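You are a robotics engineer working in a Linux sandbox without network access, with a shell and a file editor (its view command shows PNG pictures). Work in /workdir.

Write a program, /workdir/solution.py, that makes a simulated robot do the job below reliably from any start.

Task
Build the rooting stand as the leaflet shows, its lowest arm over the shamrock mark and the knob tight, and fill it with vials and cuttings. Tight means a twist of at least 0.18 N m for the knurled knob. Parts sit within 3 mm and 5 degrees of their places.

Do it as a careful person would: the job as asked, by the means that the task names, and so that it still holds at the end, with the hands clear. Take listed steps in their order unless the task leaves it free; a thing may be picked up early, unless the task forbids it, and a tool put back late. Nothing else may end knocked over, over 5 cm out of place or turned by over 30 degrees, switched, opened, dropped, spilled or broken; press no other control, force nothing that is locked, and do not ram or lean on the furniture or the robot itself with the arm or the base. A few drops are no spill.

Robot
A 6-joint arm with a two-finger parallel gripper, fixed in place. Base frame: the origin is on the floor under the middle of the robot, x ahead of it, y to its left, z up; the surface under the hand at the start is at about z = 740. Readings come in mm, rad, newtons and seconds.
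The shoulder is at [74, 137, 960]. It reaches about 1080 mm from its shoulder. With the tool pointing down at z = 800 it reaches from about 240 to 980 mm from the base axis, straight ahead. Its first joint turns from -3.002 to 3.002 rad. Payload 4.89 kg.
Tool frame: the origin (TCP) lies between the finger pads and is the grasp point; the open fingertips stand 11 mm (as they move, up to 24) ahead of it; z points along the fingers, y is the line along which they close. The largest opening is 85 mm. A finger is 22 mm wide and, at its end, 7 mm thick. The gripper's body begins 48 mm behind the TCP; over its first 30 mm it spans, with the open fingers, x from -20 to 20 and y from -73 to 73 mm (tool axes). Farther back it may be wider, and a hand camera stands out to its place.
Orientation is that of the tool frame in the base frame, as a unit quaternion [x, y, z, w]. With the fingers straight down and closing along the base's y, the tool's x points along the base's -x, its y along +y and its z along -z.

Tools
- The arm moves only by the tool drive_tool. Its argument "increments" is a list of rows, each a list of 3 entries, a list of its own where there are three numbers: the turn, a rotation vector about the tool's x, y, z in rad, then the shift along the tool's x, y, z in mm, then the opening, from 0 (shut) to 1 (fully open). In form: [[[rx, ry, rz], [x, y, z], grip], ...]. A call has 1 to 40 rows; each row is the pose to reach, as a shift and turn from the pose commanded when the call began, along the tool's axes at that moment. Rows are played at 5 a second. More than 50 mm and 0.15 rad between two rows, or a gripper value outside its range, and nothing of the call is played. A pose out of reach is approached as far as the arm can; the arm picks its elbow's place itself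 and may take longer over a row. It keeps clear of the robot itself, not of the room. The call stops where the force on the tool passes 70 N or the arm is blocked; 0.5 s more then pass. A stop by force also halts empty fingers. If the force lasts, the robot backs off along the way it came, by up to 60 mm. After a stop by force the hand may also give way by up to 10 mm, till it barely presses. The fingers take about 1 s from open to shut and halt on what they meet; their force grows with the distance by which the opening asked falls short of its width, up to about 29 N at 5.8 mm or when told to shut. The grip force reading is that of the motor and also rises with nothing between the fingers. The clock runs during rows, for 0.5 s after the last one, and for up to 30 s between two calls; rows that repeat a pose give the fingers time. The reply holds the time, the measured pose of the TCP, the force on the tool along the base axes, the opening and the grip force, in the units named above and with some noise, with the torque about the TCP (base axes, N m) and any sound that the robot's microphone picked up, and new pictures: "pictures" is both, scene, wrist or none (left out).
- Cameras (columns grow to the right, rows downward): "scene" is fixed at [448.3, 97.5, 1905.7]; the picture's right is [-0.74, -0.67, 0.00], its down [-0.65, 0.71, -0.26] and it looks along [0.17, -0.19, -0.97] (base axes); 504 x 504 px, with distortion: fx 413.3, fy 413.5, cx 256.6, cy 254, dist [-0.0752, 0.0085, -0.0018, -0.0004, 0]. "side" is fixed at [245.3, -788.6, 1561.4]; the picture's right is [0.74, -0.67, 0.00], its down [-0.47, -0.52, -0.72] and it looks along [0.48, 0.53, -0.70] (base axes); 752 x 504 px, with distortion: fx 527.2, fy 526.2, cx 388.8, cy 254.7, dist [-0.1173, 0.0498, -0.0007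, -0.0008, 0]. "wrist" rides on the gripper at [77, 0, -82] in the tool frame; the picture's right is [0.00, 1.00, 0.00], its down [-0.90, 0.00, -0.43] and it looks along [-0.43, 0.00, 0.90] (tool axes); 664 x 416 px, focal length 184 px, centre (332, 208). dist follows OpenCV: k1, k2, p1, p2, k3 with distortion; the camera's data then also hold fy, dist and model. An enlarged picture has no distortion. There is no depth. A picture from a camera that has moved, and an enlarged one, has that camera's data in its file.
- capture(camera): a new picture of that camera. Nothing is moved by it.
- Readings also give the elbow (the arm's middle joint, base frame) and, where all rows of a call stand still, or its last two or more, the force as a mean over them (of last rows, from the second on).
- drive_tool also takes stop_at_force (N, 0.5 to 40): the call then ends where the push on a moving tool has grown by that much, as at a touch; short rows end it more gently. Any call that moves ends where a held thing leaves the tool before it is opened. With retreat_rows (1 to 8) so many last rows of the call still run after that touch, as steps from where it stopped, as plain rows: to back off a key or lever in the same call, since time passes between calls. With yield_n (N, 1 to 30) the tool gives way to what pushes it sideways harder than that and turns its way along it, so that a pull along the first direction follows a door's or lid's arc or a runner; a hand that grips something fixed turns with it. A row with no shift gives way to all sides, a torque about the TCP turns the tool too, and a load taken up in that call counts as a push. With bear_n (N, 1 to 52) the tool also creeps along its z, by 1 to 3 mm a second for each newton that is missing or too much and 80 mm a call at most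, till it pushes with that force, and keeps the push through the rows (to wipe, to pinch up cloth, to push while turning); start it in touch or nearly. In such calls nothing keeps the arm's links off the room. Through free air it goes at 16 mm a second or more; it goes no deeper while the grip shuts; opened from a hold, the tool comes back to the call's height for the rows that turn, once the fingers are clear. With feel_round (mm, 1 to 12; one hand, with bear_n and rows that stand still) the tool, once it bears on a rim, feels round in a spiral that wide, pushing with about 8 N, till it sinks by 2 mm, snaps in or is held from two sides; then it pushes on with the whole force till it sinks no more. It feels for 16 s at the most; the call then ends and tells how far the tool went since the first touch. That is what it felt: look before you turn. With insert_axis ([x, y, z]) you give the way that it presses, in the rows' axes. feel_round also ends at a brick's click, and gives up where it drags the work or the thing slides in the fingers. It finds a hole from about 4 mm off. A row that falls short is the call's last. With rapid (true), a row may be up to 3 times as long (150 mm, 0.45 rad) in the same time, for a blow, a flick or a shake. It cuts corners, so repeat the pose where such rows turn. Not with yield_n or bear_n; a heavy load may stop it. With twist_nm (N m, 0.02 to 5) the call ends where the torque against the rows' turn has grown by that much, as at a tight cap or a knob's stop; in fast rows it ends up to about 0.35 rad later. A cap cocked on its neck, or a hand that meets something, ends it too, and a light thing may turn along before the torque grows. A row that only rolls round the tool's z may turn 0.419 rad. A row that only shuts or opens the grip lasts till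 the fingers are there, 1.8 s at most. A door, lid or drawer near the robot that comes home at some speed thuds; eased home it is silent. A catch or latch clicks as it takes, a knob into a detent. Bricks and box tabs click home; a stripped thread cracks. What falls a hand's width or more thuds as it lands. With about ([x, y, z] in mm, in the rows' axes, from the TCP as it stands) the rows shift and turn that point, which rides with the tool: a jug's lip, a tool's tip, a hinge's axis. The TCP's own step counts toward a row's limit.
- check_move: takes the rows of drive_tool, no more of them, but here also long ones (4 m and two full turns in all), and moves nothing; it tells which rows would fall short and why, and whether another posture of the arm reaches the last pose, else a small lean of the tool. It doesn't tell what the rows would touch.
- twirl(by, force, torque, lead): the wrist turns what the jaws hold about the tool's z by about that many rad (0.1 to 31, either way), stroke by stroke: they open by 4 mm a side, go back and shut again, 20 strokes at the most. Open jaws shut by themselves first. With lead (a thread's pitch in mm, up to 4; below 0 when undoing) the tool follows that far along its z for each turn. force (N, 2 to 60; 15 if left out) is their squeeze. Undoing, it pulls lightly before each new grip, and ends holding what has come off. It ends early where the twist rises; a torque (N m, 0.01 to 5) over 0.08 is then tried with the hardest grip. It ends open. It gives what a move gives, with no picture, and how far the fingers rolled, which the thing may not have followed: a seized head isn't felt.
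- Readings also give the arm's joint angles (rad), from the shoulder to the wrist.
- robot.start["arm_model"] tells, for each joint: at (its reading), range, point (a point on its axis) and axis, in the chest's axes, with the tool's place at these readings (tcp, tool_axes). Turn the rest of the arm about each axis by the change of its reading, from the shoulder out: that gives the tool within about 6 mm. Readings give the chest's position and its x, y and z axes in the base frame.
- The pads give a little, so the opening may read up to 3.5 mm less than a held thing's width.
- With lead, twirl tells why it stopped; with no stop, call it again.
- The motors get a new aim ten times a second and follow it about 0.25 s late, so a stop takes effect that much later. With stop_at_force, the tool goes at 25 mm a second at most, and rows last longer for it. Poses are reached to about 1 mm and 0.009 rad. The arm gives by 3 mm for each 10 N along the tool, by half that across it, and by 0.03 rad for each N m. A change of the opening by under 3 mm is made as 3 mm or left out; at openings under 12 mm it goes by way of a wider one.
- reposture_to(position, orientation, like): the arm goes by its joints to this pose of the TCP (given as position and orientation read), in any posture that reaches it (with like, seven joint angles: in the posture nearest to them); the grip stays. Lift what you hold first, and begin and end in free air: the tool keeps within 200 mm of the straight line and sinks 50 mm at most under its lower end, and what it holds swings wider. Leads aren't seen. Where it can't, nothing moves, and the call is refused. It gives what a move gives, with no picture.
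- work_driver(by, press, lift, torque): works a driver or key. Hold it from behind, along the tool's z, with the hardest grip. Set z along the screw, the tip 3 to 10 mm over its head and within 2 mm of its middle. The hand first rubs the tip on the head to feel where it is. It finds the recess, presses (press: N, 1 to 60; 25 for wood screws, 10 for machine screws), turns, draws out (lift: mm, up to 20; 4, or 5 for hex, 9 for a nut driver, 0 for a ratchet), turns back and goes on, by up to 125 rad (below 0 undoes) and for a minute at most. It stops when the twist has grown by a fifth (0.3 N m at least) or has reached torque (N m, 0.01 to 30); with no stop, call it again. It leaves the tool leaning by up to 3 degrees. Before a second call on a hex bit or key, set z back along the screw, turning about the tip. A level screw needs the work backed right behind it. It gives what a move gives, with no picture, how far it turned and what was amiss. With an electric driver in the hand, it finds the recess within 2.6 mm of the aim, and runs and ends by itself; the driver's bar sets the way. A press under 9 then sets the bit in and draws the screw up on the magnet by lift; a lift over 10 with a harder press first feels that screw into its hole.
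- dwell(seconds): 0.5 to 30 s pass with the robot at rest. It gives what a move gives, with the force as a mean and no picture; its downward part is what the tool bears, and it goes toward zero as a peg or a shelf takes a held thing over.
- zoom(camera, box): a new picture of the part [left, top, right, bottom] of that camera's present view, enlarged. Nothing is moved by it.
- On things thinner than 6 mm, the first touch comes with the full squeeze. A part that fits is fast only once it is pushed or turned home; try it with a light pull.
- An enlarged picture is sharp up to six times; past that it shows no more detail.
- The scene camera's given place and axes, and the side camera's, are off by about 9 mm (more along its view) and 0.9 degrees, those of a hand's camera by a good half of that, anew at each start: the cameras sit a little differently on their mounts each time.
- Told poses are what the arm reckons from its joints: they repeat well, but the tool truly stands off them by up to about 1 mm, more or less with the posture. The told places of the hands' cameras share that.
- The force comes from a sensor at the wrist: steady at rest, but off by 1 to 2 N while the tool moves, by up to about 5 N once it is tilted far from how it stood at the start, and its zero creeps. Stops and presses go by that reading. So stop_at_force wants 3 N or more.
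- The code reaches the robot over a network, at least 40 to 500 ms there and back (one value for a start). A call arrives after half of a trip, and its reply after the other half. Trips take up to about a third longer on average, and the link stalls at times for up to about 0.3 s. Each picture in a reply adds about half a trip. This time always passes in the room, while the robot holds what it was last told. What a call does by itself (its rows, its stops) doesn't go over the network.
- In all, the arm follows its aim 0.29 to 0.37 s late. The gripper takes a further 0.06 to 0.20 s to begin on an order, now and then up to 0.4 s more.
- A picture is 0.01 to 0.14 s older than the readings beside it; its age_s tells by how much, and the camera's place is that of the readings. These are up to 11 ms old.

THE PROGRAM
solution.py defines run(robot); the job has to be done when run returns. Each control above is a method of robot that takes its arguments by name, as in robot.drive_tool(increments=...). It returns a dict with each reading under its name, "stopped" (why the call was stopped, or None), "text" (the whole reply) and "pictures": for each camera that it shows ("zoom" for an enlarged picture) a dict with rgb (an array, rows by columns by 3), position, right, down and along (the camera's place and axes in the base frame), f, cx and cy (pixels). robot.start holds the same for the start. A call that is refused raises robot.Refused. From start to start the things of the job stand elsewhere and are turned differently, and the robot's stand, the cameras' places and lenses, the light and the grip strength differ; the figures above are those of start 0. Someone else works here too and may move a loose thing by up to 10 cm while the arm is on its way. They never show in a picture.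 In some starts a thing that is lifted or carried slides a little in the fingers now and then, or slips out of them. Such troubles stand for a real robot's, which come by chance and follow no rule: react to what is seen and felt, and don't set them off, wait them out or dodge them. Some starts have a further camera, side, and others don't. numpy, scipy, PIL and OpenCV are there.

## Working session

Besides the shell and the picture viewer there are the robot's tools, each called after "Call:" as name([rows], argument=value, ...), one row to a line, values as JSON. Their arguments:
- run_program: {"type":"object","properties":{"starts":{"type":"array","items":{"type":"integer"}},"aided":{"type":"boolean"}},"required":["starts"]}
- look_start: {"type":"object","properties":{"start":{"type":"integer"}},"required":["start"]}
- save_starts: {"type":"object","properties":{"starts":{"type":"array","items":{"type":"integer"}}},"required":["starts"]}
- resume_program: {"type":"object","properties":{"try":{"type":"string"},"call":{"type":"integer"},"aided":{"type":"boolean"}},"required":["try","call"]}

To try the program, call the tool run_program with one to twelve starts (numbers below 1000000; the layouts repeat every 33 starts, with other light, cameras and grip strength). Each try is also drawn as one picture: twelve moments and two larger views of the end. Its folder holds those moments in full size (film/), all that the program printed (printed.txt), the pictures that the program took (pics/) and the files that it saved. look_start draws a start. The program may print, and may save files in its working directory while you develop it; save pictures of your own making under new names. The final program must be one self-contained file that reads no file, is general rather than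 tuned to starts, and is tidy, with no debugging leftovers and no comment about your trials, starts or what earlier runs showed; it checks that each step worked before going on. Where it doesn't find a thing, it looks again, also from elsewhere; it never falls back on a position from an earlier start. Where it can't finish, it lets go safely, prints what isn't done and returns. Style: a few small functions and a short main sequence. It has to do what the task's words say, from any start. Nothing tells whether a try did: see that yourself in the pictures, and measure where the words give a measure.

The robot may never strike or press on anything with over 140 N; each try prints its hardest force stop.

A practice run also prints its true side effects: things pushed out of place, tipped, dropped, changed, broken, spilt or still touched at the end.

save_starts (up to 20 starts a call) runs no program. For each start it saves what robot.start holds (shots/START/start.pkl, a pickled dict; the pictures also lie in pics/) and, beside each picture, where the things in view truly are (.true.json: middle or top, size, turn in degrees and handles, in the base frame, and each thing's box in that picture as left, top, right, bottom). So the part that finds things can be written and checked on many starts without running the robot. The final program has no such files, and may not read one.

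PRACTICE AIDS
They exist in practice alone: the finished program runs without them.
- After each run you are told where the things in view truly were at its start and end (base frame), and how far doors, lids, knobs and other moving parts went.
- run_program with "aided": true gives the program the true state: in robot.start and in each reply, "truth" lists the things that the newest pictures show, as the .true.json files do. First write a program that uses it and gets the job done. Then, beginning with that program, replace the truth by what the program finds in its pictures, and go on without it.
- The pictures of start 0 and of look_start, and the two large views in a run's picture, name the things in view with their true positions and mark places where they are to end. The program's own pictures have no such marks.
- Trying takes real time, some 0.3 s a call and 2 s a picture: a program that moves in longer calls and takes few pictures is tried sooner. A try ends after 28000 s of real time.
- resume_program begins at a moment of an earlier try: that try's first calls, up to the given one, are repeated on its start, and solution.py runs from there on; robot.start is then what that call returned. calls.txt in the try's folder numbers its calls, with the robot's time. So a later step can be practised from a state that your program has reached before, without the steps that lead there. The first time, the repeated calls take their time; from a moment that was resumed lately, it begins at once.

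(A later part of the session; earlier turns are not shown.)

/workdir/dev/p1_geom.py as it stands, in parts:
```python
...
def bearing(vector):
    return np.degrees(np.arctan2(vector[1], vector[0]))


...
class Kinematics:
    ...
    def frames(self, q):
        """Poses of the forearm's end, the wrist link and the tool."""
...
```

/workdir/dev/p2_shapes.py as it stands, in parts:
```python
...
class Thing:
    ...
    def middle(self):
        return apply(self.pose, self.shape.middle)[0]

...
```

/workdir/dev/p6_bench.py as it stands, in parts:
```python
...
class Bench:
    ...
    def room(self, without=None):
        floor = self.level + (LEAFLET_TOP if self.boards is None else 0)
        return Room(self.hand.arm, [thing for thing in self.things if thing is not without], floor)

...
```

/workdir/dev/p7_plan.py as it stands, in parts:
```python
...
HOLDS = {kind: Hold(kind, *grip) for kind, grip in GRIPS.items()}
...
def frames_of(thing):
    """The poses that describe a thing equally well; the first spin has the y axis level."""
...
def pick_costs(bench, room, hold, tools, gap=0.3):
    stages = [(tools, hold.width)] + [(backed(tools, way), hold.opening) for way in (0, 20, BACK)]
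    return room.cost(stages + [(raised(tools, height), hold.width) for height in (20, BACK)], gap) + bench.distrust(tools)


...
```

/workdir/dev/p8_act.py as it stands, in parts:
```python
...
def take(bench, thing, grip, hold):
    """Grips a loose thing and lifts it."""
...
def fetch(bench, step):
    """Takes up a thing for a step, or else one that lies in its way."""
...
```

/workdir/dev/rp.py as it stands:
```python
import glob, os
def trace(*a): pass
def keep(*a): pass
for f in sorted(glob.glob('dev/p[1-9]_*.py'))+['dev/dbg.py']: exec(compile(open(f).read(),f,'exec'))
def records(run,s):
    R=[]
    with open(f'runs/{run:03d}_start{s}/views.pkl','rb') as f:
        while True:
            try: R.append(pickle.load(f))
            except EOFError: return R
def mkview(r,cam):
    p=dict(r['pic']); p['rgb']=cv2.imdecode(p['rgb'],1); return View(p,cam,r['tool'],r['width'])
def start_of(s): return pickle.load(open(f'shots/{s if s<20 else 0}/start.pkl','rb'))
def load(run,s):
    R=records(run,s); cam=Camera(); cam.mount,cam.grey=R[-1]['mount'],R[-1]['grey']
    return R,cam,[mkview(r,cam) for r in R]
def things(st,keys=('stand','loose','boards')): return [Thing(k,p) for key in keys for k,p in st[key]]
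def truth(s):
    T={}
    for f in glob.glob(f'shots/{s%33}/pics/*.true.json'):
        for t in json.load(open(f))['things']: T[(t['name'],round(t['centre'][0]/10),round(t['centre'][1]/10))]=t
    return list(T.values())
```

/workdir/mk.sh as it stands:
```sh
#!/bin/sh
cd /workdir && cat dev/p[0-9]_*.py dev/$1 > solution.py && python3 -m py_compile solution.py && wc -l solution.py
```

```bash
cd /workdir && ls runs/019_start7 && grep -v "view " runs/019_start7/trace.txt | awk '/STEP 15 /{p=1} p' | cut -c1-230 | head -90
```

```text
calls.txt
film
film.png
pics
printed.txt
solution.py
trace.txt
views.pkl
 317 STEP 15 spider 0
 317 choice spider [557.0, 191.0, 755.0] cost 2.01 grip 1.07 place 0.85 tilt -63 at [13.0, 0.0, 23.0]
 320   play 20 [467.10 291.80 1034.10] miss [0.63, 0.06, -0.68] [0.08, 0.03, 0.01] F [0.0, 0.8, 0.0] T [-0.12 0.00 -0.01] w 40.00 0.10 t 1028.50  
 322   play 14 [503.40 180.10 889.90] miss [0.16, 0.03, 0.02] [0.03, -0.05, 0.11] F [0.7, 0.8, 0.3] T [-0.10 0.08 -0.06] w 40.00 0.10 t 1032.30  
 323 homing 0.94 0.95 [-0.35, -0.12, -1.79] []
 324   play 7 [544.40 206.70 808.80] miss [-0.32, -0.08, 0.01] [0.09, 0.13, -0.25] F [1.1, 1.4, 0.0] T [-0.19 0.15 -0.07] w 40.00 0.10 t 1035.20  
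 324 homing 0.92 0.90 [-0.91, -0.42, 0.75] []
 325   play 3 [546.90 203.00 796.50] miss [0.01, -0.11, 0.53] [0.12, -0.08, 0.31] F [0.3, 1.2, 0.0] T [-0.16 0.04 -0.03] w 40.00 0.20 t 1037.20  
 327   play 8 5 [553.40 194.10 769.90] miss [0.16, -0.07, -0.68] [-0.14, -0.02, -0.26] F [0.5, 1.5, 0.2] T [-0.20 0.08 -0.05] w 40.00 0.10 t 1039.80  
 328   play 3 [553.40 194.10 769.90] miss [0.0, 0.0, 0.0] [-0.03, 0.01, 0.15] F [0.5, 1.5, 0.3] T [-0.19 0.07 -0.05] w 28.80 0.10 t 1041.80  
 329   play 3 [553.40 194.10 769.90] miss [0.0, 0.0, -0.0] [-0.0, 0.0, -0.0] F [0.5, 1.5, 0.2] T [-0.20 0.08 -0.05] w 28.80 0.00 t 1043.40  
 331   play 3 [553.20 194.10 769.90] miss [-0.11, 0.16, -0.04] [-0.05, 0.15, -0.01] F [0.5, 1.5, 0.1] T [-0.19 0.08 -0.06] w 23.20 3.90 t 1046.30 stopped in row 3: the held thing left the tool; the commanded pose is now the measur
 333   play 3 [553.20 194.10 769.90] miss [-0.0, 0.0, 0.0] [0.0, 0.0, 0.0] F [0.7, 1.6, 0.0] T [-0.21 0.10 -0.07] w 22.40 1.50 t 1047.90  
 336   play 9 12 [553.40 194.20 814.80] miss [-0.01, -0.22, 0.11] [-0.0, -0.0, 0.0] F [0.5, 1.4, -0.7] T [-0.21 0.03 -0.08] w 22.40 2.10 t 1050.70  
 337 load 0.72 0.72 [-0.94, -0.07, 0.26] [0.04, -0.08, -0.07]
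 344   play 23 [310.00 388.10 996.20] miss [0.06, -0.86, 0.09] [-0.11, -0.1, -0.11] F [1.3, 1.9, -0.9] T [-0.25 0.08 -0.23] w 22.40 2.40 t 1057.00  
 347   play 9 [231.00 421.90 1018.50] miss [0.08, 0.17, 0.06] [0.19, 0.19, 0.19] F [1.1, 2.1, -0.6] T [-0.19 0.05 -0.26] w 22.40 1.80 t 1059.80  
 350   play 7 [183.70 410.20 924.50] miss [-0.72, -0.32, 0.16] [-0.27, -0.08, -0.07] F [1.5, 2.7, -0.3] T [-0.19 0.09 -0.35] w 22.40 1.60 t 1062.80  
 354   play 7 [257.70 462.40 973.50] miss [0.88, 0.23, 0.2] [0.08, -0.08, 0.02] F [0.9, 2.3, -0.4] T [-0.19 0.05 -0.26] w 22.40 1.80 t 1065.70  
 355 stand 0.74 [-1.13, 0.73, 0.95] 0.23
 355 host 0.76 [0.76, -0.3, 0.25] [0.01, 0.06, 0.03]
 355 load 0.74 0.74 [-0.11, -0.03, 0.47] [0.01, -0.32, -0.02]
 358   play 6 [230.50 421.60 919.10] miss [-0.38, -0.4, -0.69] [0.24, -0.04, -0.41] F [0.8, 2.6, -0.4] T [-0.21 0.05 -0.25] w 22.40 1.10 t 1069.10  
 372   play 24 3.50 [231.80 421.50 865.10] miss [-0.13, 0.6, 0.37] [-0.19, -0.26, 0.27] F [0.7, 2.9, 0.9] T [-0.14 0.07 -0.22] w 22.40 2.00 t 1074.90  
 372 slid [0.72, 0.03, 1.65] [-0.1, 0.3, 1.3]
 380   play 3 [231.70 421.50 865.00] miss [0.11, -0.08, -0.01] [-0.0, 0.0, -0.0] F [0.9, 2.5, -0.4] T [-0.21 0.04 -0.25] w 44.50 0.10 t 1076.90  
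 381   play 3 [231.70 421.60 865.00] miss [0.04, 0.06, -0.07] [-0.0, 0.0, -0.0] F [0.5, 2.4, -0.2] T [-0.17 0.04 -0.20] w 44.50 0.10 t 1078.50  
 383   play 7 [208.70 454.00 885.60] miss [-0.24, 0.03, 0.24] [-0.0, 0.0, -0.0] F [1.6, 1.8, -0.8] T [-0.19 0.04 -0.31] w 44.50 0.00 t 1080.90  
 384 seated spider 1 0.83 [-0.46, 0.26, 1.07] [1.07, 0.14, -0.09]
 384 STEP 16 purple 0
 384 choice purple [850.0, 403.0, 756.0] cost 1.00 grip 0.86 place 0.12 tilt -72 at [14.0, 0.0, 20.0]
 388   play 33 [893.80 375.50 891.50] miss [-1.81, 0.14, 2.18] [0.07, 0.27, 0.34] F [0.1, 0.2, 0.3] T [-0.04 0.00 0.01] w 40.30 0.10 t 1089.50  
 389 homing 0.94 0.94 [0.48, 0.31, 2.08] []
 390   play 7 [847.20 393.00 816.30] miss [-0.44, 0.03, -0.53] [0.19, -0.01, -0.15] F [0.5, 0.0, 0.3] T [0.01 0.07 0.03] w 40.30 0.10 t 1092.30  
 391 homing 0.88 0.83 [0.03, -0.01, -0.78] []
 392   play 3 [850.50 395.70 797.90] miss [0.47, 0.2, 0.47] [-0.11, -0.14, 0.13] F [0.5, 0.4, 0.6] T [-0.06 0.06 0.02] w 40.30 0.10 t 1094.50  
 393   play 8 5 [850.90 401.80 769.10] miss [0.2, -0.04, -0.09] [-0.11, -0.14, 0.13] F [0.3, -0.1, 0.3] T [0.01 0.01 0.02] w 40.30 0.10 t 1097.00  
 394   play 3 [851.00 401.80 769.10] miss [0.04, 0.09, 0.0] [0.21, -0.05, -0.49] F [-0.2, 0.1, 0.6] T [-0.03 -0.04 0.01] w 29.10 0.00 t 1099.00  
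 395   play 3 [851.00 401.80 769.20] miss [0.02, -0.01, -0.1] [-0.0, 0.0, 0.0] F [-0.4, 0.0, 0.4] T [-0.01 -0.07 0.01] w 29.10 0.00 t 1100.60  
 396   play 3 [851.00 401.80 769.40] miss [0.04, -0.01, -0.2] [-0.0, 0.0, 0.0] F [-0.2, 0.5, 0.3] T [-0.04 -0.04 0.03] w 22.70 2.80 t 1102.40  
 398   play 3 [851.00 401.80 769.40] miss [0.0, -0.0, 0.0] [-0.0, 0.0, 0.0] F [-0.2, 0.2, 1.0] T [-0.01 -0.04 0.01] w 22.70 3.00 t 1104.00  
 401   play 10 12 [851.00 401.70 814.30] miss [-0.11, 0.04, 0.08] [0.0, 0.0, 0.0] F [0.2, 0.4, 0.2] T [-0.07 0.02 0.00] w 22.70 2.60 t 1107.00  
 402 load 0.80 0.80 [-0.36, 0.19, 1.06] [-0.07, -0.95, 0.2]
 408   play 21 [556.10 349.20 978.90] miss [0.18, -0.07, 0.34] [-0.4, -0.31, 0.2] F [-0.1, -1.1, 0.6] T [0.06 -0.08 -0.09] w 22.70 2.50 t 1112.80  
 412   play 16 [340.40 345.70 1015.60] miss [1.71, 0.53, 0.22] [-0.15, 0.3, -0.32] F [0.5, -0.4, 0.9] T [-0.08 -0.05 0.03] w 22.70 2.90 t 1117.00  
 415   play 6 [388.50 351.30 949.70] miss [-0.51, 0.49, 0.4] [0.1, -0.11, 0.16] F [0.7, -0.1, 1.1] T [-0.13 -0.07 0.09] w 22.70 3.20 t 1119.70  
 419   play 6 [310.80 307.60 948.60] miss [-0.1, -0.37, -0.85] [-0.12, 0.06, -0.08] F [0.8, -0.4, 1.6] T [-0.17 -0.08 0.08] w 22.70 3.00 t 1122.50  
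 420 stand 0.75 [1.5, -4.42, 0.62] -0.22
 420 host 0.64 [-0.02, 0.14, 0.03] [0.03, 0.07, -0.02]
 420 load 0.77 0.77 [-0.4, 0.01, 0.4] [-0.01, -0.21, 0.01]
 423   play 6 [337.90 349.90 944.40] miss [0.2, -0.13, 0.47] [0.1, 0.02, 0.01] F [0.5, -1.2, 1.4] T [-0.12 -0.10 -0.02] w 22.70 2.70 t 1125.90  
 429   play 25 3.50 [337.70 349.40 891.70] miss [-0.26, 0.28, -0.05] [0.05, -0.06, 0.04] F [0.8, -0.6, 1.9] T [-0.19 -0.11 0.07] w 22.70 3.00 t 1131.90  
 429 slid [-0.26, -0.1, 1.96] [0.3, 0.6, 0.5]
 437   play 3 [337.70 349.40 891.70] miss [0.0, 0.0, -0.0] [0.05, 0.08, -0.03] F [0.8, -0.9, 1.9] T [-0.16 -0.11 0.05] w 45.10 0.00 t 1133.90  
 438   play 3 [337.70 349.40 891.70] miss [0.0, 0.0, 0.0] [-0.0, 0.0, -0.0] F [0.7, -0.7, 1.7] T [-0.15 -0.10 0.05] w 45.10 0.10 t 1135.50  
 439   play 7 [357.30 311.50 906.00] miss [0.41, 0.42, 0.0] [-0.08, 0.05, 0.06] F [0.9, -0.6, 0.8] T [-0.06 -0.02 0.05] w 45.10 0.00 t 1137.90  
 439 seated purple 1 0.83 [0.12, 0.73, 0.26] [0.17, -0.57, -0.04]
 439 STEP 17 spider 0
 440 choice spider [891.0, 256.0, 755.0] cost 1.06 grip 0.88 place 0.16 tilt 81 at [-14.0, 0.0, 17.0]
 442   play 16 [864.00 215.10 893.30] miss [-0.23, -1.36, 1.05] [0.24, -0.11, -0.15] F [-0.3, -0.2, 0.1] T [0.00 -0.06 0.00] w 40.00 0.10 t 1143.00  
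 443 homing 0.94 0.93 [-1.2, 0.49, -0.66] []
 444   play 7 [886.90 258.30 813.40] miss [0.4, 0.55, 0.17] [0.04, 0.0, 0.22] F [0.9, -0.4, 0.4] T [0.06 0.11 0.01] w 40.00 0.00 t 1145.80  
 445 homing 0.87 0.89 [-0.25, -0.56, 1.66] []
 446   play 3 [888.90 259.50 801.10] miss [-0.2, -0.36, -0.3] [-0.3, 0.06, -0.04] F [0.5, 0.3, 0.1] T [-0.06 0.05 -0.01] w 40.00 0.00 t 1147.90  
 447   play 8 5 [888.00 257.80 770.80] miss [-0.34, -0.08, 0.06] [0.17, 0.04, -0.04] F [0.8, 0.1, 0.4] T [-0.01 0.10 -0.01] w 40.00 0.00 t 1150.50  
 448   play 3 [888.00 257.80 770.80] miss [-0.0, -0.0, 0.0] [0.0, -0.0, -0.0] F [0.5, -0.2, 0.1] T [0.02 0.05 0.00] w 29.10 0.00 t 1152.30  
 449   play 3 [888.00 257.80 770.80] miss [-0.0, -0.0, 0.0] [0.0, -0.0, -0.0] F [0.7, 0.1, 0.8] T [-0.01 0.08 -0.01] w 29.10 0.20 t 1153.90  
 451   play 3 [887.90 257.90 771.00] miss [-0.14, -0.02, -0.2] [0.0, -0.0, -0.0] F [0.5, 0.0, 0.8] T [-0.01 0.08 0.00] w 22.40 2.90 t 1155.80  
 452   play 3 [888.00 257.90 771.00] miss [0.08, -0.05, -0.0] [0.0, -0.0, -0.0] F [0.9, -0.2, 0.7] T [0.03 0.13 -0.01] w 22.40 3.00 t 1157.40  
 455   play 10 12 [888.30 257.50 815.80] miss [0.47, 0.16, 0.21] [-0.0, -0.0, -0.0] F [0.7, -0.2, -0.1] T [0.02 0.08 -0.01] w 22.40 3.10 t 1160.40  
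 456 load 0.88 0.88 [0.76, 0.01, 0.8] [-0.0, -0.35, -0.01]
 462   play 21 [381.40 470.90 1014.50] miss [1.18, -0.25, 0.66] [-0.02, 0.19, -0.15] F [2.2, 2.1, -0.2] T [-0.05 0.06 -0.34] w 22.40 2.80 t 1166.10  
 465   play 6 [426.50 490.50 969.60] miss [-0.16, 0.17, -0.14] [-0.13, -0.15, -0.15] F [1.9, 2.1, 0.3] T [0.00 0.04 -0.27] w 22.40 2.70 t 1168.90  
 469   play 7 [336.60 492.20 969.80] miss [0.39, 0.08, 0.44] [0.33, -0.04, -0.07] F [2.7, 1.7, -0.3] T [-0.08 0.07 -0.37] w 22.40 3.20 t 1171.80  
 470 stand 0.62 [-1.6, 3.36, -0.01] -0.19
 470 host 0.00 [0.0, 0.0, -0.0] [-0.0, -0.0, 0.0]
 470 load 0.68 0.68 [-0.79, -0.44, -0.99] [0.08, -0.69, 0.55]
 472   play 6 [383.40 467.60 969.20] miss [0.14, 0.07, 0.22] [-0.15, -0.22, 0.46] F [1.5, 2.6, 0.1] T [-0.05 0.04 -0.22] w 22.40 2.90 t 1175.00  
 486   play 24 3.50 [383.50 468.00 916.30] miss [0.48, -0.02, -0.23] [-0.13, 0.08, -0.17] F [2.6, 2.5, 3.3] T [-0.06 0.08 -0.30] w 22.40 2.90 t 1180.80  
 486 slid [0.03, 0.16, 2.21] [1.1, -0.1, 3.2]
 497   play 3 [383.50 467.90 915.60] miss [-0.68, -0.01, 0.19] [-0.0, -0.0, -0.0] F [1.5, 1.6, -0.1] T [-0.05 0.04 -0.21] w 44.50 0.10 t 1182.70  
 498   play 3 [383.50 467.90 915.60] miss [0.0, 0.0, -0.0] [-0.0, -0.0, -0.0] F [1.9, 2.0, -0.1] T [-0.06 0.04 -0.27] w 44.50 0.00 t 1184.30  
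 499   play 7 [384.60 512.50 921.80] miss [0.1, 0.36, -0.04] [-0.0, -0.0, -0.0] F [1.9, 2.2, 0.7] T [0.05 0.04 -0.28] w 44.50 0.10 t 1186.70  
 500 seated spider 1 0.95 [-0.22, 0.61, -0.23] [0.31, 0.16, -0.2]
 500 STEP 18 purple 0
 500 choice purple [485.0, 409.0, 753.0] cost 1.32 grip 0.88 place 0.27 tilt 81 at [-14.0, 0.0, 17.0]
 504   play 23 [482.90 424.20 1065.60] miss [0.27, 1.25, 0.02] [0.1, -0.17, -0.2] F [0.8, 0.4, 0.2] T [-0.06 0.09 -0.06] w 40.30 0.00 t 1193.00  
 506   play 15 [532.20 390.90 892.90] miss [-0.31, 0.27, -0.61] [0.25, 0.05, -0.01] F [0.2, 0.5, 0.4] T [-0.07 0.01 0.00] w 40.30 0.10 t 1197.10  
 507 homing 0.95 0.95 [-0.8, -1.48, 0.09] []
 508   play 7 [483.60 408.20 812.40] miss [-0.02, 0.1, 0.15] [-0.22, 0.17, -0.02] F [1.1, 0.1, 0.3] T [-0.01 0.14 0.00] w 40.30 0.10 t 1200.00  
```

```bash
cd /workdir && ls shots/7 shots/7/pics; python3 - <<'EOF'
import json,glob
for f in sorted(glob.glob('shots/7/pics/*.true.json')):
    d=json.load(open(f)); d=d if isinstance(d,list) else d.get('things',d)
    print(f)
    for t in d:
        if 'plantlet' in str(t) or 'cutting' in str(t) or 'vial' in str(t): print('  ',str(t)[:260])
EOF
grep -n "view " runs/019_start7/trace.txt | awk '$2>=317' | tr '\n' ' ' | cut -c1-900; echo; cat dev/show.py; grep -n "left the tool" runs/01[4-9]*/trace.txt | cut -c1-250
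```

```text
shots/7:
pics
start.pkl

shots/7/pics:
000_scene.json
000_scene.png
000_scene.true.json
000_side.json
000_side.png
000_side.true.json
000_wrist.json
000_wrist.png
000_wrist.true.json
shots/7/pics/000_scene.true.json
   {'name': 'blue vial', 'centre': [481.0, 487.0, 776.0], 'size': [30.0, 29.0, 72.0], 'yaw': -49.0, 'tilt': 0, 'foot_top_z': [740.0, 812.0], 'box': [232, 234, 244, 251]}
   {'name': 'spider plantlet', 'centre': [890.0, 257.0, 753.0], 'size': [45.0, 48.0, 103.0], 'yaw': -126.0, 'tilt': 84, 'foot_top_z': [716.0, 790.0], 'box': [390, 266, 428, 282]}
   {'name': 'blue vial', 'centre': [473.0, 210.0, 776.0], 'size': [30.0, 29.0, 72.0], 'yaw': -106.0, 'tilt': 0, 'foot_top_z': [740.0, 812.0], 'box': [266, 335, 278, 348]}
   {'name': 'purple cutting', 'centre': [484.0, 408.0, 757.0], 'size': [49.0, 42.0, 102.0], 'yaw': 160.0, 'tilt': 87, 'foot_top_z': [724.0, 790.0], 'box': [244, 254, 257, 291]}
   {'name': 'blue vial', 'centre': [548.0, 501.0, 776.0], 'size': [30.0, 29.0, 72.0], 'yaw': 149.0, 'tilt': 0, 'foot_top_z': [740.0, 812.0], 'box': [254, 221, 265, 239]}
shots/7/pics/000_side.true.json
   {'name': 'blue vial', 'centre': [481.0, 487.0, 776.0], 'size': [30.0, 29.0, 72.0], 'yaw': -49.0, 'tilt': 0, 'foot_top_z': [740.0, 812.0], 'box': [367, 246, 382, 281]}
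   {'name': 'spider plantlet', 'centre': [890.0, 257.0, 753.0], 'size': [45.0, 48.0, 103.0], 'yaw': -126.0, 'tilt': 84, 'foot_top_z': [716.0, 790.0], 'box': [574, 360, 635, 395]}
   {'name': 'blue vial', 'centre': [473.0, 210.0, 776.0], 'size': [30.0, 29.0, 72.0], 'yaw': -106.0, 'tilt': 0, 'foot_top_z': [740.0, 812.0], 'box': [347, 356, 366, 395]}
   {'name': 'purple cutting', 'centre': [484.0, 408.0, 757.0], 'size': [49.0, 42.0, 102.0], 'yaw': 160.0, 'tilt': 87, 'foot_top_z': [724.0, 790.0], 'box': [359, 280, 391, 320]}
   {'name': 'blue vial', 'centre': [548.0, 501.0, 776.0], 'size': [30.0, 29.0, 72.0], 'yaw': 149.0, 'tilt': 0, 'foot_top_z': [740.0, 812.0], 'box': [401, 243, 417, 278]}
shots/7/pics/000_wrist.true.json
   {'name': 'blue vial', 'centre': [481.0, 487.0, 776.0], 'size': [30.0, 29.0, 72.0], 'yaw': -49.0, 'tilt': 0, 'foot_top_z': [740.0, 812.0], 'box': [272, 302, 288, 331]}
   {'name': 'spider plantlet', 'centre': [890.0, 257.0, 753.0], 'size': [45.0, 48.0, 103.0], 'yaw': -126.0, 'tilt': 84, 'foot_top_z': [716.0, 790.0]}
   {'name': 'blue vial', 'centre': [473.0, 210.0, 776.0], 'size': [30.0, 29.0, 72.0], 'yaw': -106.0, 'tilt': 0, 'foot_top_z': [740.0, 812.0]}
   {'name': 'purple cutting', 'centre': [484.0, 408.0, 757.0], 'size': [49.0, 42.0, 102.0], 'yaw': 160.0, 'tilt': 87, 'foot_top_z': [724.0, 790.0], 'box': [251, 303, 274, 319]}
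   {'name': 'blue vial', 'centre': [548.0, 501.0, 776.0], 'size': [30.0, 29.0, 72.0], 'yaw': 149.0, 'tilt': 0, 'foot_top_z': [740.0, 812.0], 'box': [280, 316, 294, 342]}
128: 317 view 27 134: 323 view 28 137: 324 view 29 146: 337 view 30 150: 348 view 31 152: 351 view 32 154: 355 view 33 164: 384 view 34 169: 389 view 35 172: 391 view 36 181: 402 view 37 185: 412 view 38 187: 416 view 39 189: 419 view 40 199: 439 view 41 204: 443 view 42 207: 445 view 43 216: 456 view 44 219: 463 view 45 221: 466 view 46 223: 469 view 47 233: 500 view 48 239: 507 view 49 242: 509 view 50 251: 519 view 51 255: 530 view 52 257: 533 view 53 259: 537 view 54 269: 557 view 55 273: 562 view 56 275: 564 view 57 277: 566 view 58 279: 568 view 59 281: 571 view 60 283: 573 view 61 

exec(open('dev/rp.py').read())
def show(run,s,n,R=None,reach=1.5):
    R=R or records(run,s); r=R[n]; cam=Camera(); cam.mount,cam.grey=r['mount'],r['grey']; v=mkview(r,cam)
    T=things(r['state'])+([Thing(r['load'][0],r['tool']@r['load'][1])] if r['load'] else [])
    im=overlay(v,[t for t in T if t.kind!='leaflet'],reach,1,T); cv2.putText(im,f'{s}:{n}',(5,20),0,.7,(255,255,0),2); return im
if sys.argv[0].endswith('show.py'):
    ims=[]; C={}
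    for a in sys.argv[2:]:
        s,ns=a.split(':'); R=records(int(sys.argv[1]),int(s)); ims+=[show(0,s,int(n),R) for n in ns.split(',')]
    sheet(ims,'pics/a.png',3 if len(ims)!=4 else 2)
runs/016_start7/trace.txt:141: 342   play 3 [554.10 194.90 769.90] miss [0.02, 0.09, -0.2] [-0.0, 0.0, -0.0] F [0.3, 0.6, -0.1] T [-0.09 0.04 -0.02] w 24.10 4.40 t 1039.80 stopped in row 3: the held thing left the tool; the commanded pose is now the 
runs/016_start7/trace.txt:176: 419   play 3 [850.50 403.10 773.30] miss [0.09, -0.04, 0.02] [0.0, -0.0, -0.0] F [0.1, 0.6, 0.4] T [-0.10 0.00 0.01] w 22.70 1.50 t 1096.00 stopped in row 1: the held thing left the tool; the commanded pose is now the m
runs/016_start7/trace.txt:209: 488   play 3 [889.10 259.40 769.90] miss [-0.13, 0.06, -0.4] [-0.11, 0.03, 0.0] F [0.5, -0.2, 1.1] T [0.01 0.09 -0.03] w 22.40 23.30 t 1146.80 stopped in row 3: the held thing left the tool; the commanded pose is now th
runs/018_start7/trace.txt:11: 117   play 3 [876.00 263.20 768.70] miss [0.19, 0.73, -0.35] [0.0, 0.0, 0.0] F [0.2, 0.3, 0.3] T [-0.06 0.02 0.00] w 29.70 1.00 t 851.00 stopped in row 3: the held thing left the tool; the commanded pose is now the measu
runs/019_start7/trace.txt:143: 331   play 3 [553.20 194.10 769.90] miss [-0.11, 0.16, -0.04] [-0.05, 0.15, -0.01] F [0.5, 1.5, 0.1] T [-0.19 0.08 -0.06] w 23.20 3.90 t 1046.30 stopped in row 3: the held thing left the tool; the commanded pose is now 
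```

```bash
cd /workdir && grep -v "view " runs/019_start7/trace.txt | awk '/STEP 18 /{p=1} p' | cut -c1-230 | tail -n +6 | head -32 | cut -c1-50,85-230; python3 dev/show.py 19 7:29,30,33,34,50,51,54,55,58
```

```text
 508   play 7 [483.60 408.20 812.40] miss [-0.02, [1.1, 0.1, 0.3] T [-0.01 0.14 0.00] w 40.30 0.10 t 1200.00  
 509 homing 0.92 0.91 [-0.19, -0.57, 1.67] []
 509   play 3 [480.60 410.00 798.90] miss [0.1, -0[0.1, 0.1, 0.4] T [0.00 0.01 0.01] w 40.30 0.10 t 1202.00  
 511   play 8 5 [483.20 406.60 768.90] miss [-0.07 [0.3, 0.3, 0.4] T [-0.05 0.04 0.00] w 40.30 0.20 t 1204.60  
 512   play 3 [483.20 406.80 768.90] miss [0.18, -[0.6, 0.7, 0.3] T [-0.11 0.08 0.00] w 29.10 0.10 t 1206.60  
 513   play 3 [483.20 406.80 768.90] miss [0.0, 0.0.5, 0.7] T [-0.07 0.02 0.01] w 29.10 0.10 t 1208.20  
 514   play 3 [483.20 406.70 769.10] miss [-0.1, 0.5, 0.3, 0.6] T [-0.06 0.08 0.00] w 22.70 3.20 t 1210.10  
 516   play 3 [483.20 406.70 769.10] miss [-0.0, 0 0.6, 1.1] T [-0.09 0.07 0.01] w 22.70 3.20 t 1211.70  
 519   play 9 12 [483.00 406.60 814.30] miss [-0.1 [0.6, 0.4, -0.1] T [-0.06 0.08 -0.03] w 22.70 3.10 t 1214.50  
 519 load 0.75 0.75 [0.98, 0.48, 0.72] [-0.1, -0.2
 526   play 25 [356.10 469.50 1064.20] miss [-1.32 F [1.7, 1.6, -0.5] T [-0.19 0.16 -0.21] w 22.70 2.70 t 1221.40  
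 530   play 15 [284.80 517.90 1035.20] miss [0.46,[1.7, 2.1, 0.0] T [-0.04 0.05 -0.31] w 22.70 3.20 t 1225.40  
 533   play 6 [324.10 550.50 998.20] miss [-0.22,  F [2.0, 2.5, 0.2] T [-0.03 0.07 -0.38] w 22.70 2.60 t 1228.10  
 536   play 7 [237.10 524.60 997.40] miss [0.53, 0[1.5, 2.3, 0.4] T [0.00 0.07 -0.29] w 22.70 3.30 t 1231.00  
 537 stand 0.63 [1.15, 1.13, 0.04] -0.08
 537 host 0.00 [-0.0, 0.0, 0.0] [0.0, -0.0, 0.0]
 537 load 0.76 0.76 [0.18, 0.24, 0.2] [-0.05, -0.0
 540   play 6 [285.30 517.70 996.10] miss [-0.41, 0.5, 3.1, 0.6] T [0.01 0.05 -0.19] w 22.70 3.10 t 1234.20  
 547   play 24 3.50 [285.30 517.50 943.30] miss [01] F [2.1, 2.2, 0.2] T [-0.02 0.07 -0.35] w 22.70 2.90 t 1240.00  
 547 slid [-0.01, -0.15, 1.8] [1.6, -0.9, -0.4]
 555   play 3 [285.40 517.50 943.20] miss [-0.1, -9, 2.0, 0.0] T [-0.05 0.05 -0.32] w 44.80 0.00 t 1242.40  
 555   play 3 [285.40 517.50 943.20] miss [0.0, 0..3, 0.1] T [-0.03 0.06 -0.32] w 44.80 0.10 t 1244.00  
 557   play 7 [272.70 560.50 950.10] miss [0.23, 04, 2.0, -0.6] T [-0.10 0.03 -0.40] w 44.80 0.00 t 1246.30  
 557 seated purple 1 0.36 [0.06, 2.03, 0.22] [1.15
 560   play 20 [351.40 365.80 1063.10] miss [-0.29F [0.3, -1.2, 1.0] T [0.09 -0.05 -0.10] w 44.80 0.10 t 1251.90  
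 561   play 7 [364.60 340.80 1069.50] miss [-0.04, F [0.3, -0.3, 1.1] T [-0.07 -0.05 0.01] w 44.80 0.00 t 1254.30  
 563   play 12 [258.20 463.20 1086.60] miss [0.33,] F [0.9, -0.8, 0.8] T [0.11 0.12 0.00] w 44.80 0.10 t 1258.20  
 565   play 10 [233.40 412.20 1080.20] miss [0.14, [0.5, 0.3, 0.1] T [-0.04 0.08 0.00] w 44.80 0.10 t 1261.60  
 567   play 10 [278.20 378.90 1086.40] miss [-0.42F [-0.3, 0.4, 0.0] T [-0.08 -0.04 0.00] w 44.80 0.10 t 1265.00  
 570   play 16 [363.80 398.00 1086.90] miss [0.33,9] F [0.0, 0.0, 0.7] T [-0.02 -0.01 -0.01] w 44.80 0.10 t 1269.70  
 572   play 11 [206.90 429.20 1068.30] miss [-0.55 F [0.8, 1.9, -0.4] T [-0.18 0.05 -0.18] w 44.80 0.00 t 1273.30  
```

View /workdir/pics/a.png

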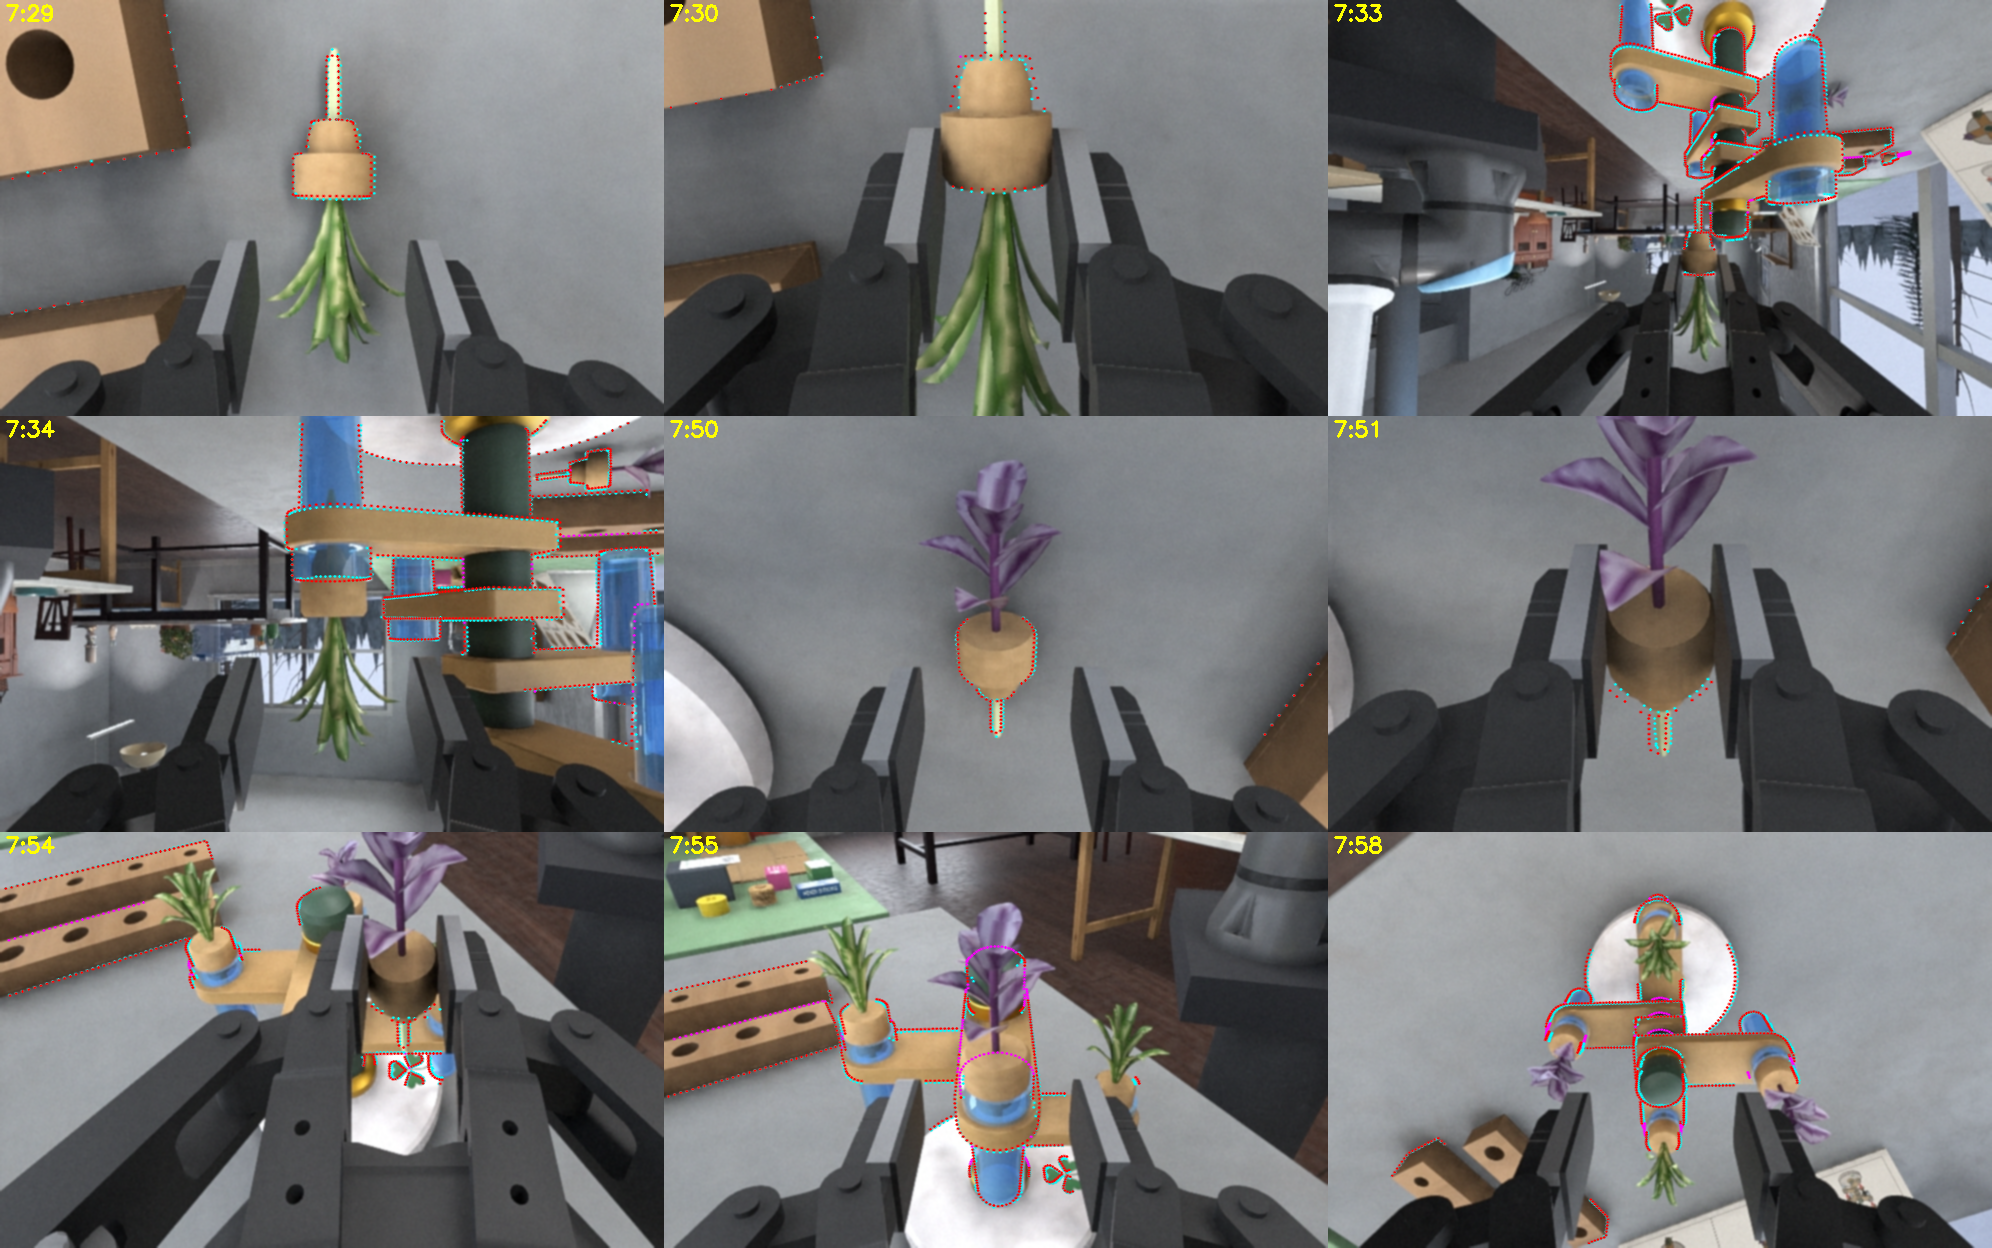

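```bash
cd /workdir && (cat dev/resume_head.py; cat <<'EOF'
    for step in steps[done:15]:
        step.thing = Thing(step.kind, step.target)
    step = steps[15]
    fetch(bench, step)
EOF
) > dev/main_exp.py && ./mk.sh main_exp.py
```

```text
1471 solution.py
```

Call:
resume_program(try="013_start7", call=285)

```text
start 7: the program ran to its end; ended at 857 s after 13 calls; force stops 0; side effects: rs cutting0 is still touched; picture: runs/020_start7/film.png
truly, at the start (base frame, mm): marble foot middle [310.0, 432.0, 838.0], turned -74.0 degrees; foot collar middle [473.0, 651.0, 746.0], turned 151.0 degrees; long sleeve middle [73.0, 591.0, 760.0], turned 179.0 degrees; oak arm middle [40.0, 729.0, 746.0], turned 137.0 degrees; spacer ring middle [528.0, 612.0, 748.0], turned -177.0 degrees; oak arm middle [213.0, 684.0, 746.0], turned -8.0 degrees; spacer ring middle [333.0, 882.0, 748.0], turned 75.0 degrees; oak arm middle [371.0, 786.0, 746.0], turned -61.0 degrees; spacer ring middle [327.0, 650.0, 748.0], turned -101.0 degrees; oak arm middle [189.0, 926.0, 746.0], turned -92.0 degrees; top washer middle [385.0, 570.0, 744.0], turned -106.0 degrees; blue vial middle [481.0, 487.0, 776.0], turned -49.0 degrees; spider plantlet middle [890.0, 257.0, 753.0], turned -126.0 degrees; blue vial middle [473.0, 210.0, 776.0], turned -106.0 degrees; purple cutting middle [484.0, 408.0, 757.0], turned 160.0 degrees; blue vial middle [548.0, 501.0, 776.0], turned 149.0 degrees
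truly, at the end (base frame, mm): marble foot middle [310.0, 432.0, 838.0], turned -74.0 degrees; foot collar middle [310.0, 433.0, 772.0], turned -88.0 degrees; long sleeve middle [311.0, 433.0, 798.0], turned 154.0 degrees; oak arm middle [321.0, 397.0, 852.0], turned -74.0 degrees; spacer ring middle [310.0, 432.0, 894.0], turned -166.0 degrees; oak arm middle [274.0, 422.0, 824.0], turned -164.0 degrees; oak arm middle [346.0, 443.0, 880.0], turned 16.0 degrees; spacer ring middle [311.0, 433.0, 866.0], turned 10.0 degrees; oak arm middle [300.0, 468.0, 908.0], turned 106.0 degrees; top washer middle [311.0, 433.0, 918.0], turned 163.0 degrees; blue vial middle [481.0, 487.0, 776.0], turned -49.0 degrees; spider plantlet middle [891.0, 257.0, 798.0], turned -126.0 degrees; blue vial middle [473.0, 210.0, 776.0], turned -106.0 degrees; purple cutting middle [484.0, 408.0, 757.0], turned 160.0 degrees; blue vial middle [548.0, 501.0, 776.0], turned 149.0 degrees; spider plantlet middle [556.0, 189.0, 757.0], turned -158.0 degrees
```

```bash
cd /workdir && grep -v "view " runs/020_start7/trace.txt | cut -c1-40,85-230
```

```text
 101   play 7 [310.30 432.50 999.50] mis, -0.1, 0.1] T [0.02 0.10 -0.01] w 47.30 0.10 t 833.60  
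 101 choice spider [891.0, 256.0, 755.0]-16.0, 0.0, 9.0]
 104   play 18 [846.20 225.00 894.80] miF [0.3, 1.4, 0.5] T [-0.19 0.07 -0.04] w 40.00 0.00 t 838.60  
 105 homing 0.91 0.90 [-0.65, -0.28, -0.
 106   play 7 [870.60 268.30 812.50] mis0.1, 0.8, 0.1] T [-0.12 0.00 -0.03] w 40.00 0.10 t 841.50  
 107 homing 0.88 0.87 [-0.64, -0.11, -1.
 108   play 3 [871.80 263.40 798.20] misF [0.3, 1.1, 0.5] T [-0.15 0.06 -0.05] w 40.00 0.10 t 843.50  
 109   play 8 5 [881.00 260.40 769.00] m] F [0.5, 0.9, 0.0] T [-0.13 0.07 -0.03] w 40.00 0.10 t 846.10  
 110   play 3 [881.00 260.30 769.00] mis0.0, 0.8, 0.1] T [-0.12 -0.01 -0.01] w 29.10 0.00 t 848.10  
 111   play 3 [881.00 260.30 769.00] mis 0.8, 0.4] T [-0.13 -0.02 -0.01] w 29.10 0.10 t 849.70  
 113   play 3 [881.00 260.40 769.20] mis0, 0.6, 0.2] T [-0.10 0.01 -0.01] w 23.20 3.40 t 851.60  
 115   play 3 [881.00 260.40 769.20] mis0.8, 0.4] T [-0.11 0.01 -0.02] w 22.70 3.50 t 853.20  
 117   play 9 12 [880.70 260.60 814.10] F [0.5, 0.8, -0.1] T [-0.11 0.06 -0.05] w 22.70 3.60 t 856.00  
 118 load 0.76 0.76 [0.33, -0.03, 0.8] [
```

```bash
cd /workdir && (cat dev/resume_head.py; cat <<'EOF'
    thing = min((t for t in bench.loose if t.kind == "spider"), key=lambda t: t.middle[0])
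    hold = HOLDS["spider"]
    k = [j for j, g in enumerate(hold.grips) if abs(bearing([-g[2, 2], g[2, 0]]) + 63) < 2][0]
    grip = hold.grips[k]; frames = frames_of(thing)
    thing.pose = frames[pick_costs(bench, bench.room(without=thing), hold, frames @ grip).argmin()]
    trace(grip[:3, 3])
    take(bench, thing, grip, hold)
EOF
) > dev/main_exp.py && ./mk.sh main_exp.py
```

```text
1474 solution.py
```

Call:
resume_program(try="013_start7", call=285)

```text
start 7: the program ran to its end; ended at 857 s after 13 calls; force stops 0; side effects: rs cutting2 is still touched; picture: runs/021_start7/film.png
truly, at the start (base frame, mm): marble foot middle [310.0, 432.0, 838.0], turned -74.0 degrees; foot collar middle [473.0, 651.0, 746.0], turned 151.0 degrees; long sleeve middle [73.0, 591.0, 760.0], turned 179.0 degrees; oak arm middle [40.0, 729.0, 746.0], turned 137.0 degrees; spacer ring middle [528.0, 612.0, 748.0], turned -177.0 degrees; oak arm middle [213.0, 684.0, 746.0], turned -8.0 degrees; spacer ring middle [333.0, 882.0, 748.0], turned 75.0 degrees; oak arm middle [371.0, 786.0, 746.0], turned -61.0 degrees; spacer ring middle [327.0, 650.0, 748.0], turned -101.0 degrees; oak arm middle [189.0, 926.0, 746.0], turned -92.0 degrees; top washer middle [385.0, 570.0, 744.0], turned -106.0 degrees; blue vial middle [481.0, 487.0, 776.0], turned -49.0 degrees; spider plantlet middle [890.0, 257.0, 753.0], turned -126.0 degrees; blue vial middle [473.0, 210.0, 776.0], turned -106.0 degrees; purple cutting middle [484.0, 408.0, 757.0], turned 160.0 degrees; blue vial middle [548.0, 501.0, 776.0], turned 149.0 degrees
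truly, at the end (base frame, mm): marble foot middle [310.0, 432.0, 838.0], turned -74.0 degrees; foot collar middle [310.0, 433.0, 772.0], turned -88.0 degrees; long sleeve middle [311.0, 433.0, 798.0], turned 154.0 degrees; oak arm middle [321.0, 397.0, 852.0], turned -74.0 degrees; spacer ring middle [310.0, 432.0, 894.0], turned -166.0 degrees; oak arm middle [274.0, 422.0, 824.0], turned -164.0 degrees; oak arm middle [346.0, 443.0, 880.0], turned 16.0 degrees; spacer ring middle [311.0, 433.0, 866.0], turned 10.0 degrees; oak arm middle [300.0, 468.0, 908.0], turned 106.0 degrees; top washer middle [311.0, 433.0, 918.0], turned 163.0 degrees; blue vial middle [481.0, 487.0, 776.0], turned -49.0 degrees; spider plantlet middle [890.0, 257.0, 753.0], turned -126.0 degrees; blue vial middle [473.0, 210.0, 776.0], turned -106.0 degrees; purple cutting middle [484.0, 408.0, 757.0], turned 160.0 degrees; blue vial middle [548.0, 501.0, 776.0], turned 149.0 degrees; spider plantlet middle [556.0, 190.0, 802.0], turned -157.0 degrees
```

```bash
cd /workdir && grep -v "view " runs/021_start7/trace.txt | cut -c1-40,85-230
```

```text
 103   play 7 [310.30 432.50 999.50] mis, -0.1, 0.1] T [0.02 0.10 -0.01] w 47.30 0.10 t 833.60  
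 103 [12.94, 0.0, 22.7]
 105   play 17 [503.40 180.10 890.40] miF [0.5, 1.4, 0.2] T [-0.17 0.07 -0.05] w 40.00 0.00 t 838.20  
 106 homing 0.95 0.95 [-0.47, -0.12, -1.
 107   play 7 [544.90 206.90 808.70] mis [0.1, 1.1, 0.3] T [-0.14 0.02 -0.04] w 40.00 0.10 t 841.10  
 108 homing 0.92 0.91 [-0.94, -0.33, 0.6
 108   play 3 [546.60 202.70 796.80] mis[-0.1, 0.9, 0.1] T [-0.12 0.00 -0.01] w 40.00 0.10 t 843.20  
 110   play 8 5 [553.50 194.10 769.80] mF [0.8, 1.0, 0.9] T [-0.09 0.15 -0.06] w 40.00 0.00 t 845.90  
 111   play 3 [553.50 194.10 769.80] mis 1.2, 0.7] T [-0.13 0.12 -0.07] w 29.10 0.00 t 847.90  
 112   play 3 [553.50 194.10 769.80] mis 0.8, 0.5] T [-0.10 0.15 -0.06] w 29.10 0.10 t 849.50  
 114   play 3 [553.50 194.10 769.80] mis 0.7, 0.3] T [-0.08 0.13 -0.05] w 22.70 3.00 t 852.10  
 116   play 3 [553.50 194.10 769.80] mis 0.8, 0.6] T [-0.09 0.11 -0.05] w 22.70 3.70 t 853.80  
 119   play 10 12 [553.10 194.20 814.20]F [0.7, 1.4, 0.3] T [-0.17 0.11 -0.09] w 22.70 3.30 t 856.70  
 120 load 0.64 0.64 [-0.57, -0.17, 0.2] 
```

```bash
cd /workdir && grep -n "104[0-9]\.\|105[0-1]\.\|107[0-9]\." runs/019_start7/calls.txt | cut -c1-200 | head -20; head -3 runs/019_start7/calls.txt | cut -c1-200; grep -v "view " runs/016_start7/trace.txt | sed -n '/STEP 15 /,/STEP 16 /p' | cut -c1-40,85-200
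```

```text
382:382 1041.8 s drive_tool
383:383 1043.4 s drive_tool
384:384 1046.3 s drive_tool
385:385 1047.9 s drive_tool
386:386 1050.7 s drive_tool
387:387 1051.0 s zoom
396:396 1074.9 s drive_tool
397:397 1076.9 s drive_tool
398:398 1078.5 s drive_tool
1 1.5 s drive_tool
2 7.7 s drive_tool
3 8.0 s zoom
 329 STEP 15 spider 0
 329 choice spider [557.0, 191.0, 755.0][13.0, 0.0, 23.0]
 332   play 21 [504.70 292.60 1032.60] m [0.1, 1.0, 0.1] T [-0.14 0.02 -0.03] w 40.00 0.00 t 1026.00  
 334   play 12 [543.80 208.70 889.70] mi[0.5, 1.1, 0.1] T [-0.13 0.06 -0.05] w 40.00 0.10 t 1029.50  
 335 homing 0.94 0.94 [-0.66, -0.54, -0.
 336   play 6 [544.30 206.90 810.10] misF [0.9, 0.6, 0.5] T [-0.07 0.14 -0.05] w 40.00 0.00 t 1032.20  
 337 homing 0.91 0.90 [-0.78, -0.55, 1.6
 338   play 3 [548.50 204.50 797.80] mis F [0.4, 0.9, 0.1] T [-0.13 0.06 -0.04] w 40.00 0.00 t 1034.40  
 340   play 8 5 [554.20 194.90 769.70] mF [0.0, 0.8, 0.3] T [-0.09 0.01 -0.01] w 40.00 0.00 t 1037.00  
 342   play 3 [554.10 194.90 769.90] mis3, 0.6, -0.1] T [-0.09 0.04 -0.02] w 24.10 4.40 t 1039.80 stopped in row 3: the held thing left the tool; the comman
 344   play 3 [554.20 194.90 770.00] mis0.6, 1.1, 0.0] T [-0.14 0.07 -0.04] w 22.70 1.80 t 1041.30  
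 346   play 3 [554.20 194.90 770.00] mis 0.9, 0.2] T [-0.12 0.05 -0.02] w 22.70 1.80 t 1042.90  
 349   play 10 12 [554.30 194.90 815.40]F [0.5, 0.9, -0.6] T [-0.14 0.04 -0.06] w 22.70 2.00 t 1045.90  
 350 load 0.68 0.68 [-1.09, -0.31, 0.33]
 356   play 23 [310.80 389.60 996.60] mi1.5, 1.1, -0.3] T [-0.11 0.13 -0.22] w 22.70 1.60 t 1052.10  
 360   play 9 [231.50 421.80 1018.10] mi [1.8, 1.9, -0.4] T [-0.13 0.10 -0.32] w 22.70 2.00 t 1054.90  
 363   play 7 [184.30 411.00 924.30] mis [1.8, 2.1, 0.0] T [-0.15 0.14 -0.32] w 22.70 1.90 t 1057.80  
 367   play 7 [258.70 461.60 975.10] mis [0.5, 2.3, -0.5] T [-0.20 0.01 -0.22] w 22.70 1.60 t 1060.70  
 369 stand 0.74 [-0.76, 1.62, 0.99] 0.03
 369 host 0.76 [0.61, -0.57, 0.18] [0.04
 369 load 0.76 0.76 [0.3, -0.21, 0.25] [
 372   play 6 [231.90 421.10 918.90] mis [1.0, 2.7, 0.0] T [-0.17 0.10 -0.29] w 22.70 1.60 t 1064.00  
 391   play 26 5 [230.60 420.90 862.30] 1] F [1.1, 2.2, 0.3] T [-0.14 0.10 -0.25] w 22.70 1.90 t 1070.50 stopped in row 26: the force on the tool changed by
 391 slid [-1.06, 0.13, -1.45] [0.1, -0.
 402   play 3 [231.70 420.80 862.60] mis7, 2.0, -0.4] T [-0.17 0.10 -0.31] w 44.80 0.10 t 1072.40  
 403   play 3 [231.70 420.70 862.60] mis.6, 1.9, -0.3] T [-0.16 0.10 -0.30] w 44.80 0.10 t 1074.10  
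 404   play 7 [208.60 453.10 883.30] mis, 2.2, -1.2] T [-0.25 0.02 -0.31] w 44.80 0.20 t 1076.50  
 405 seated spider 1 0.86 [0.46, -0.35, 
 405 STEP 16 purple 0
```

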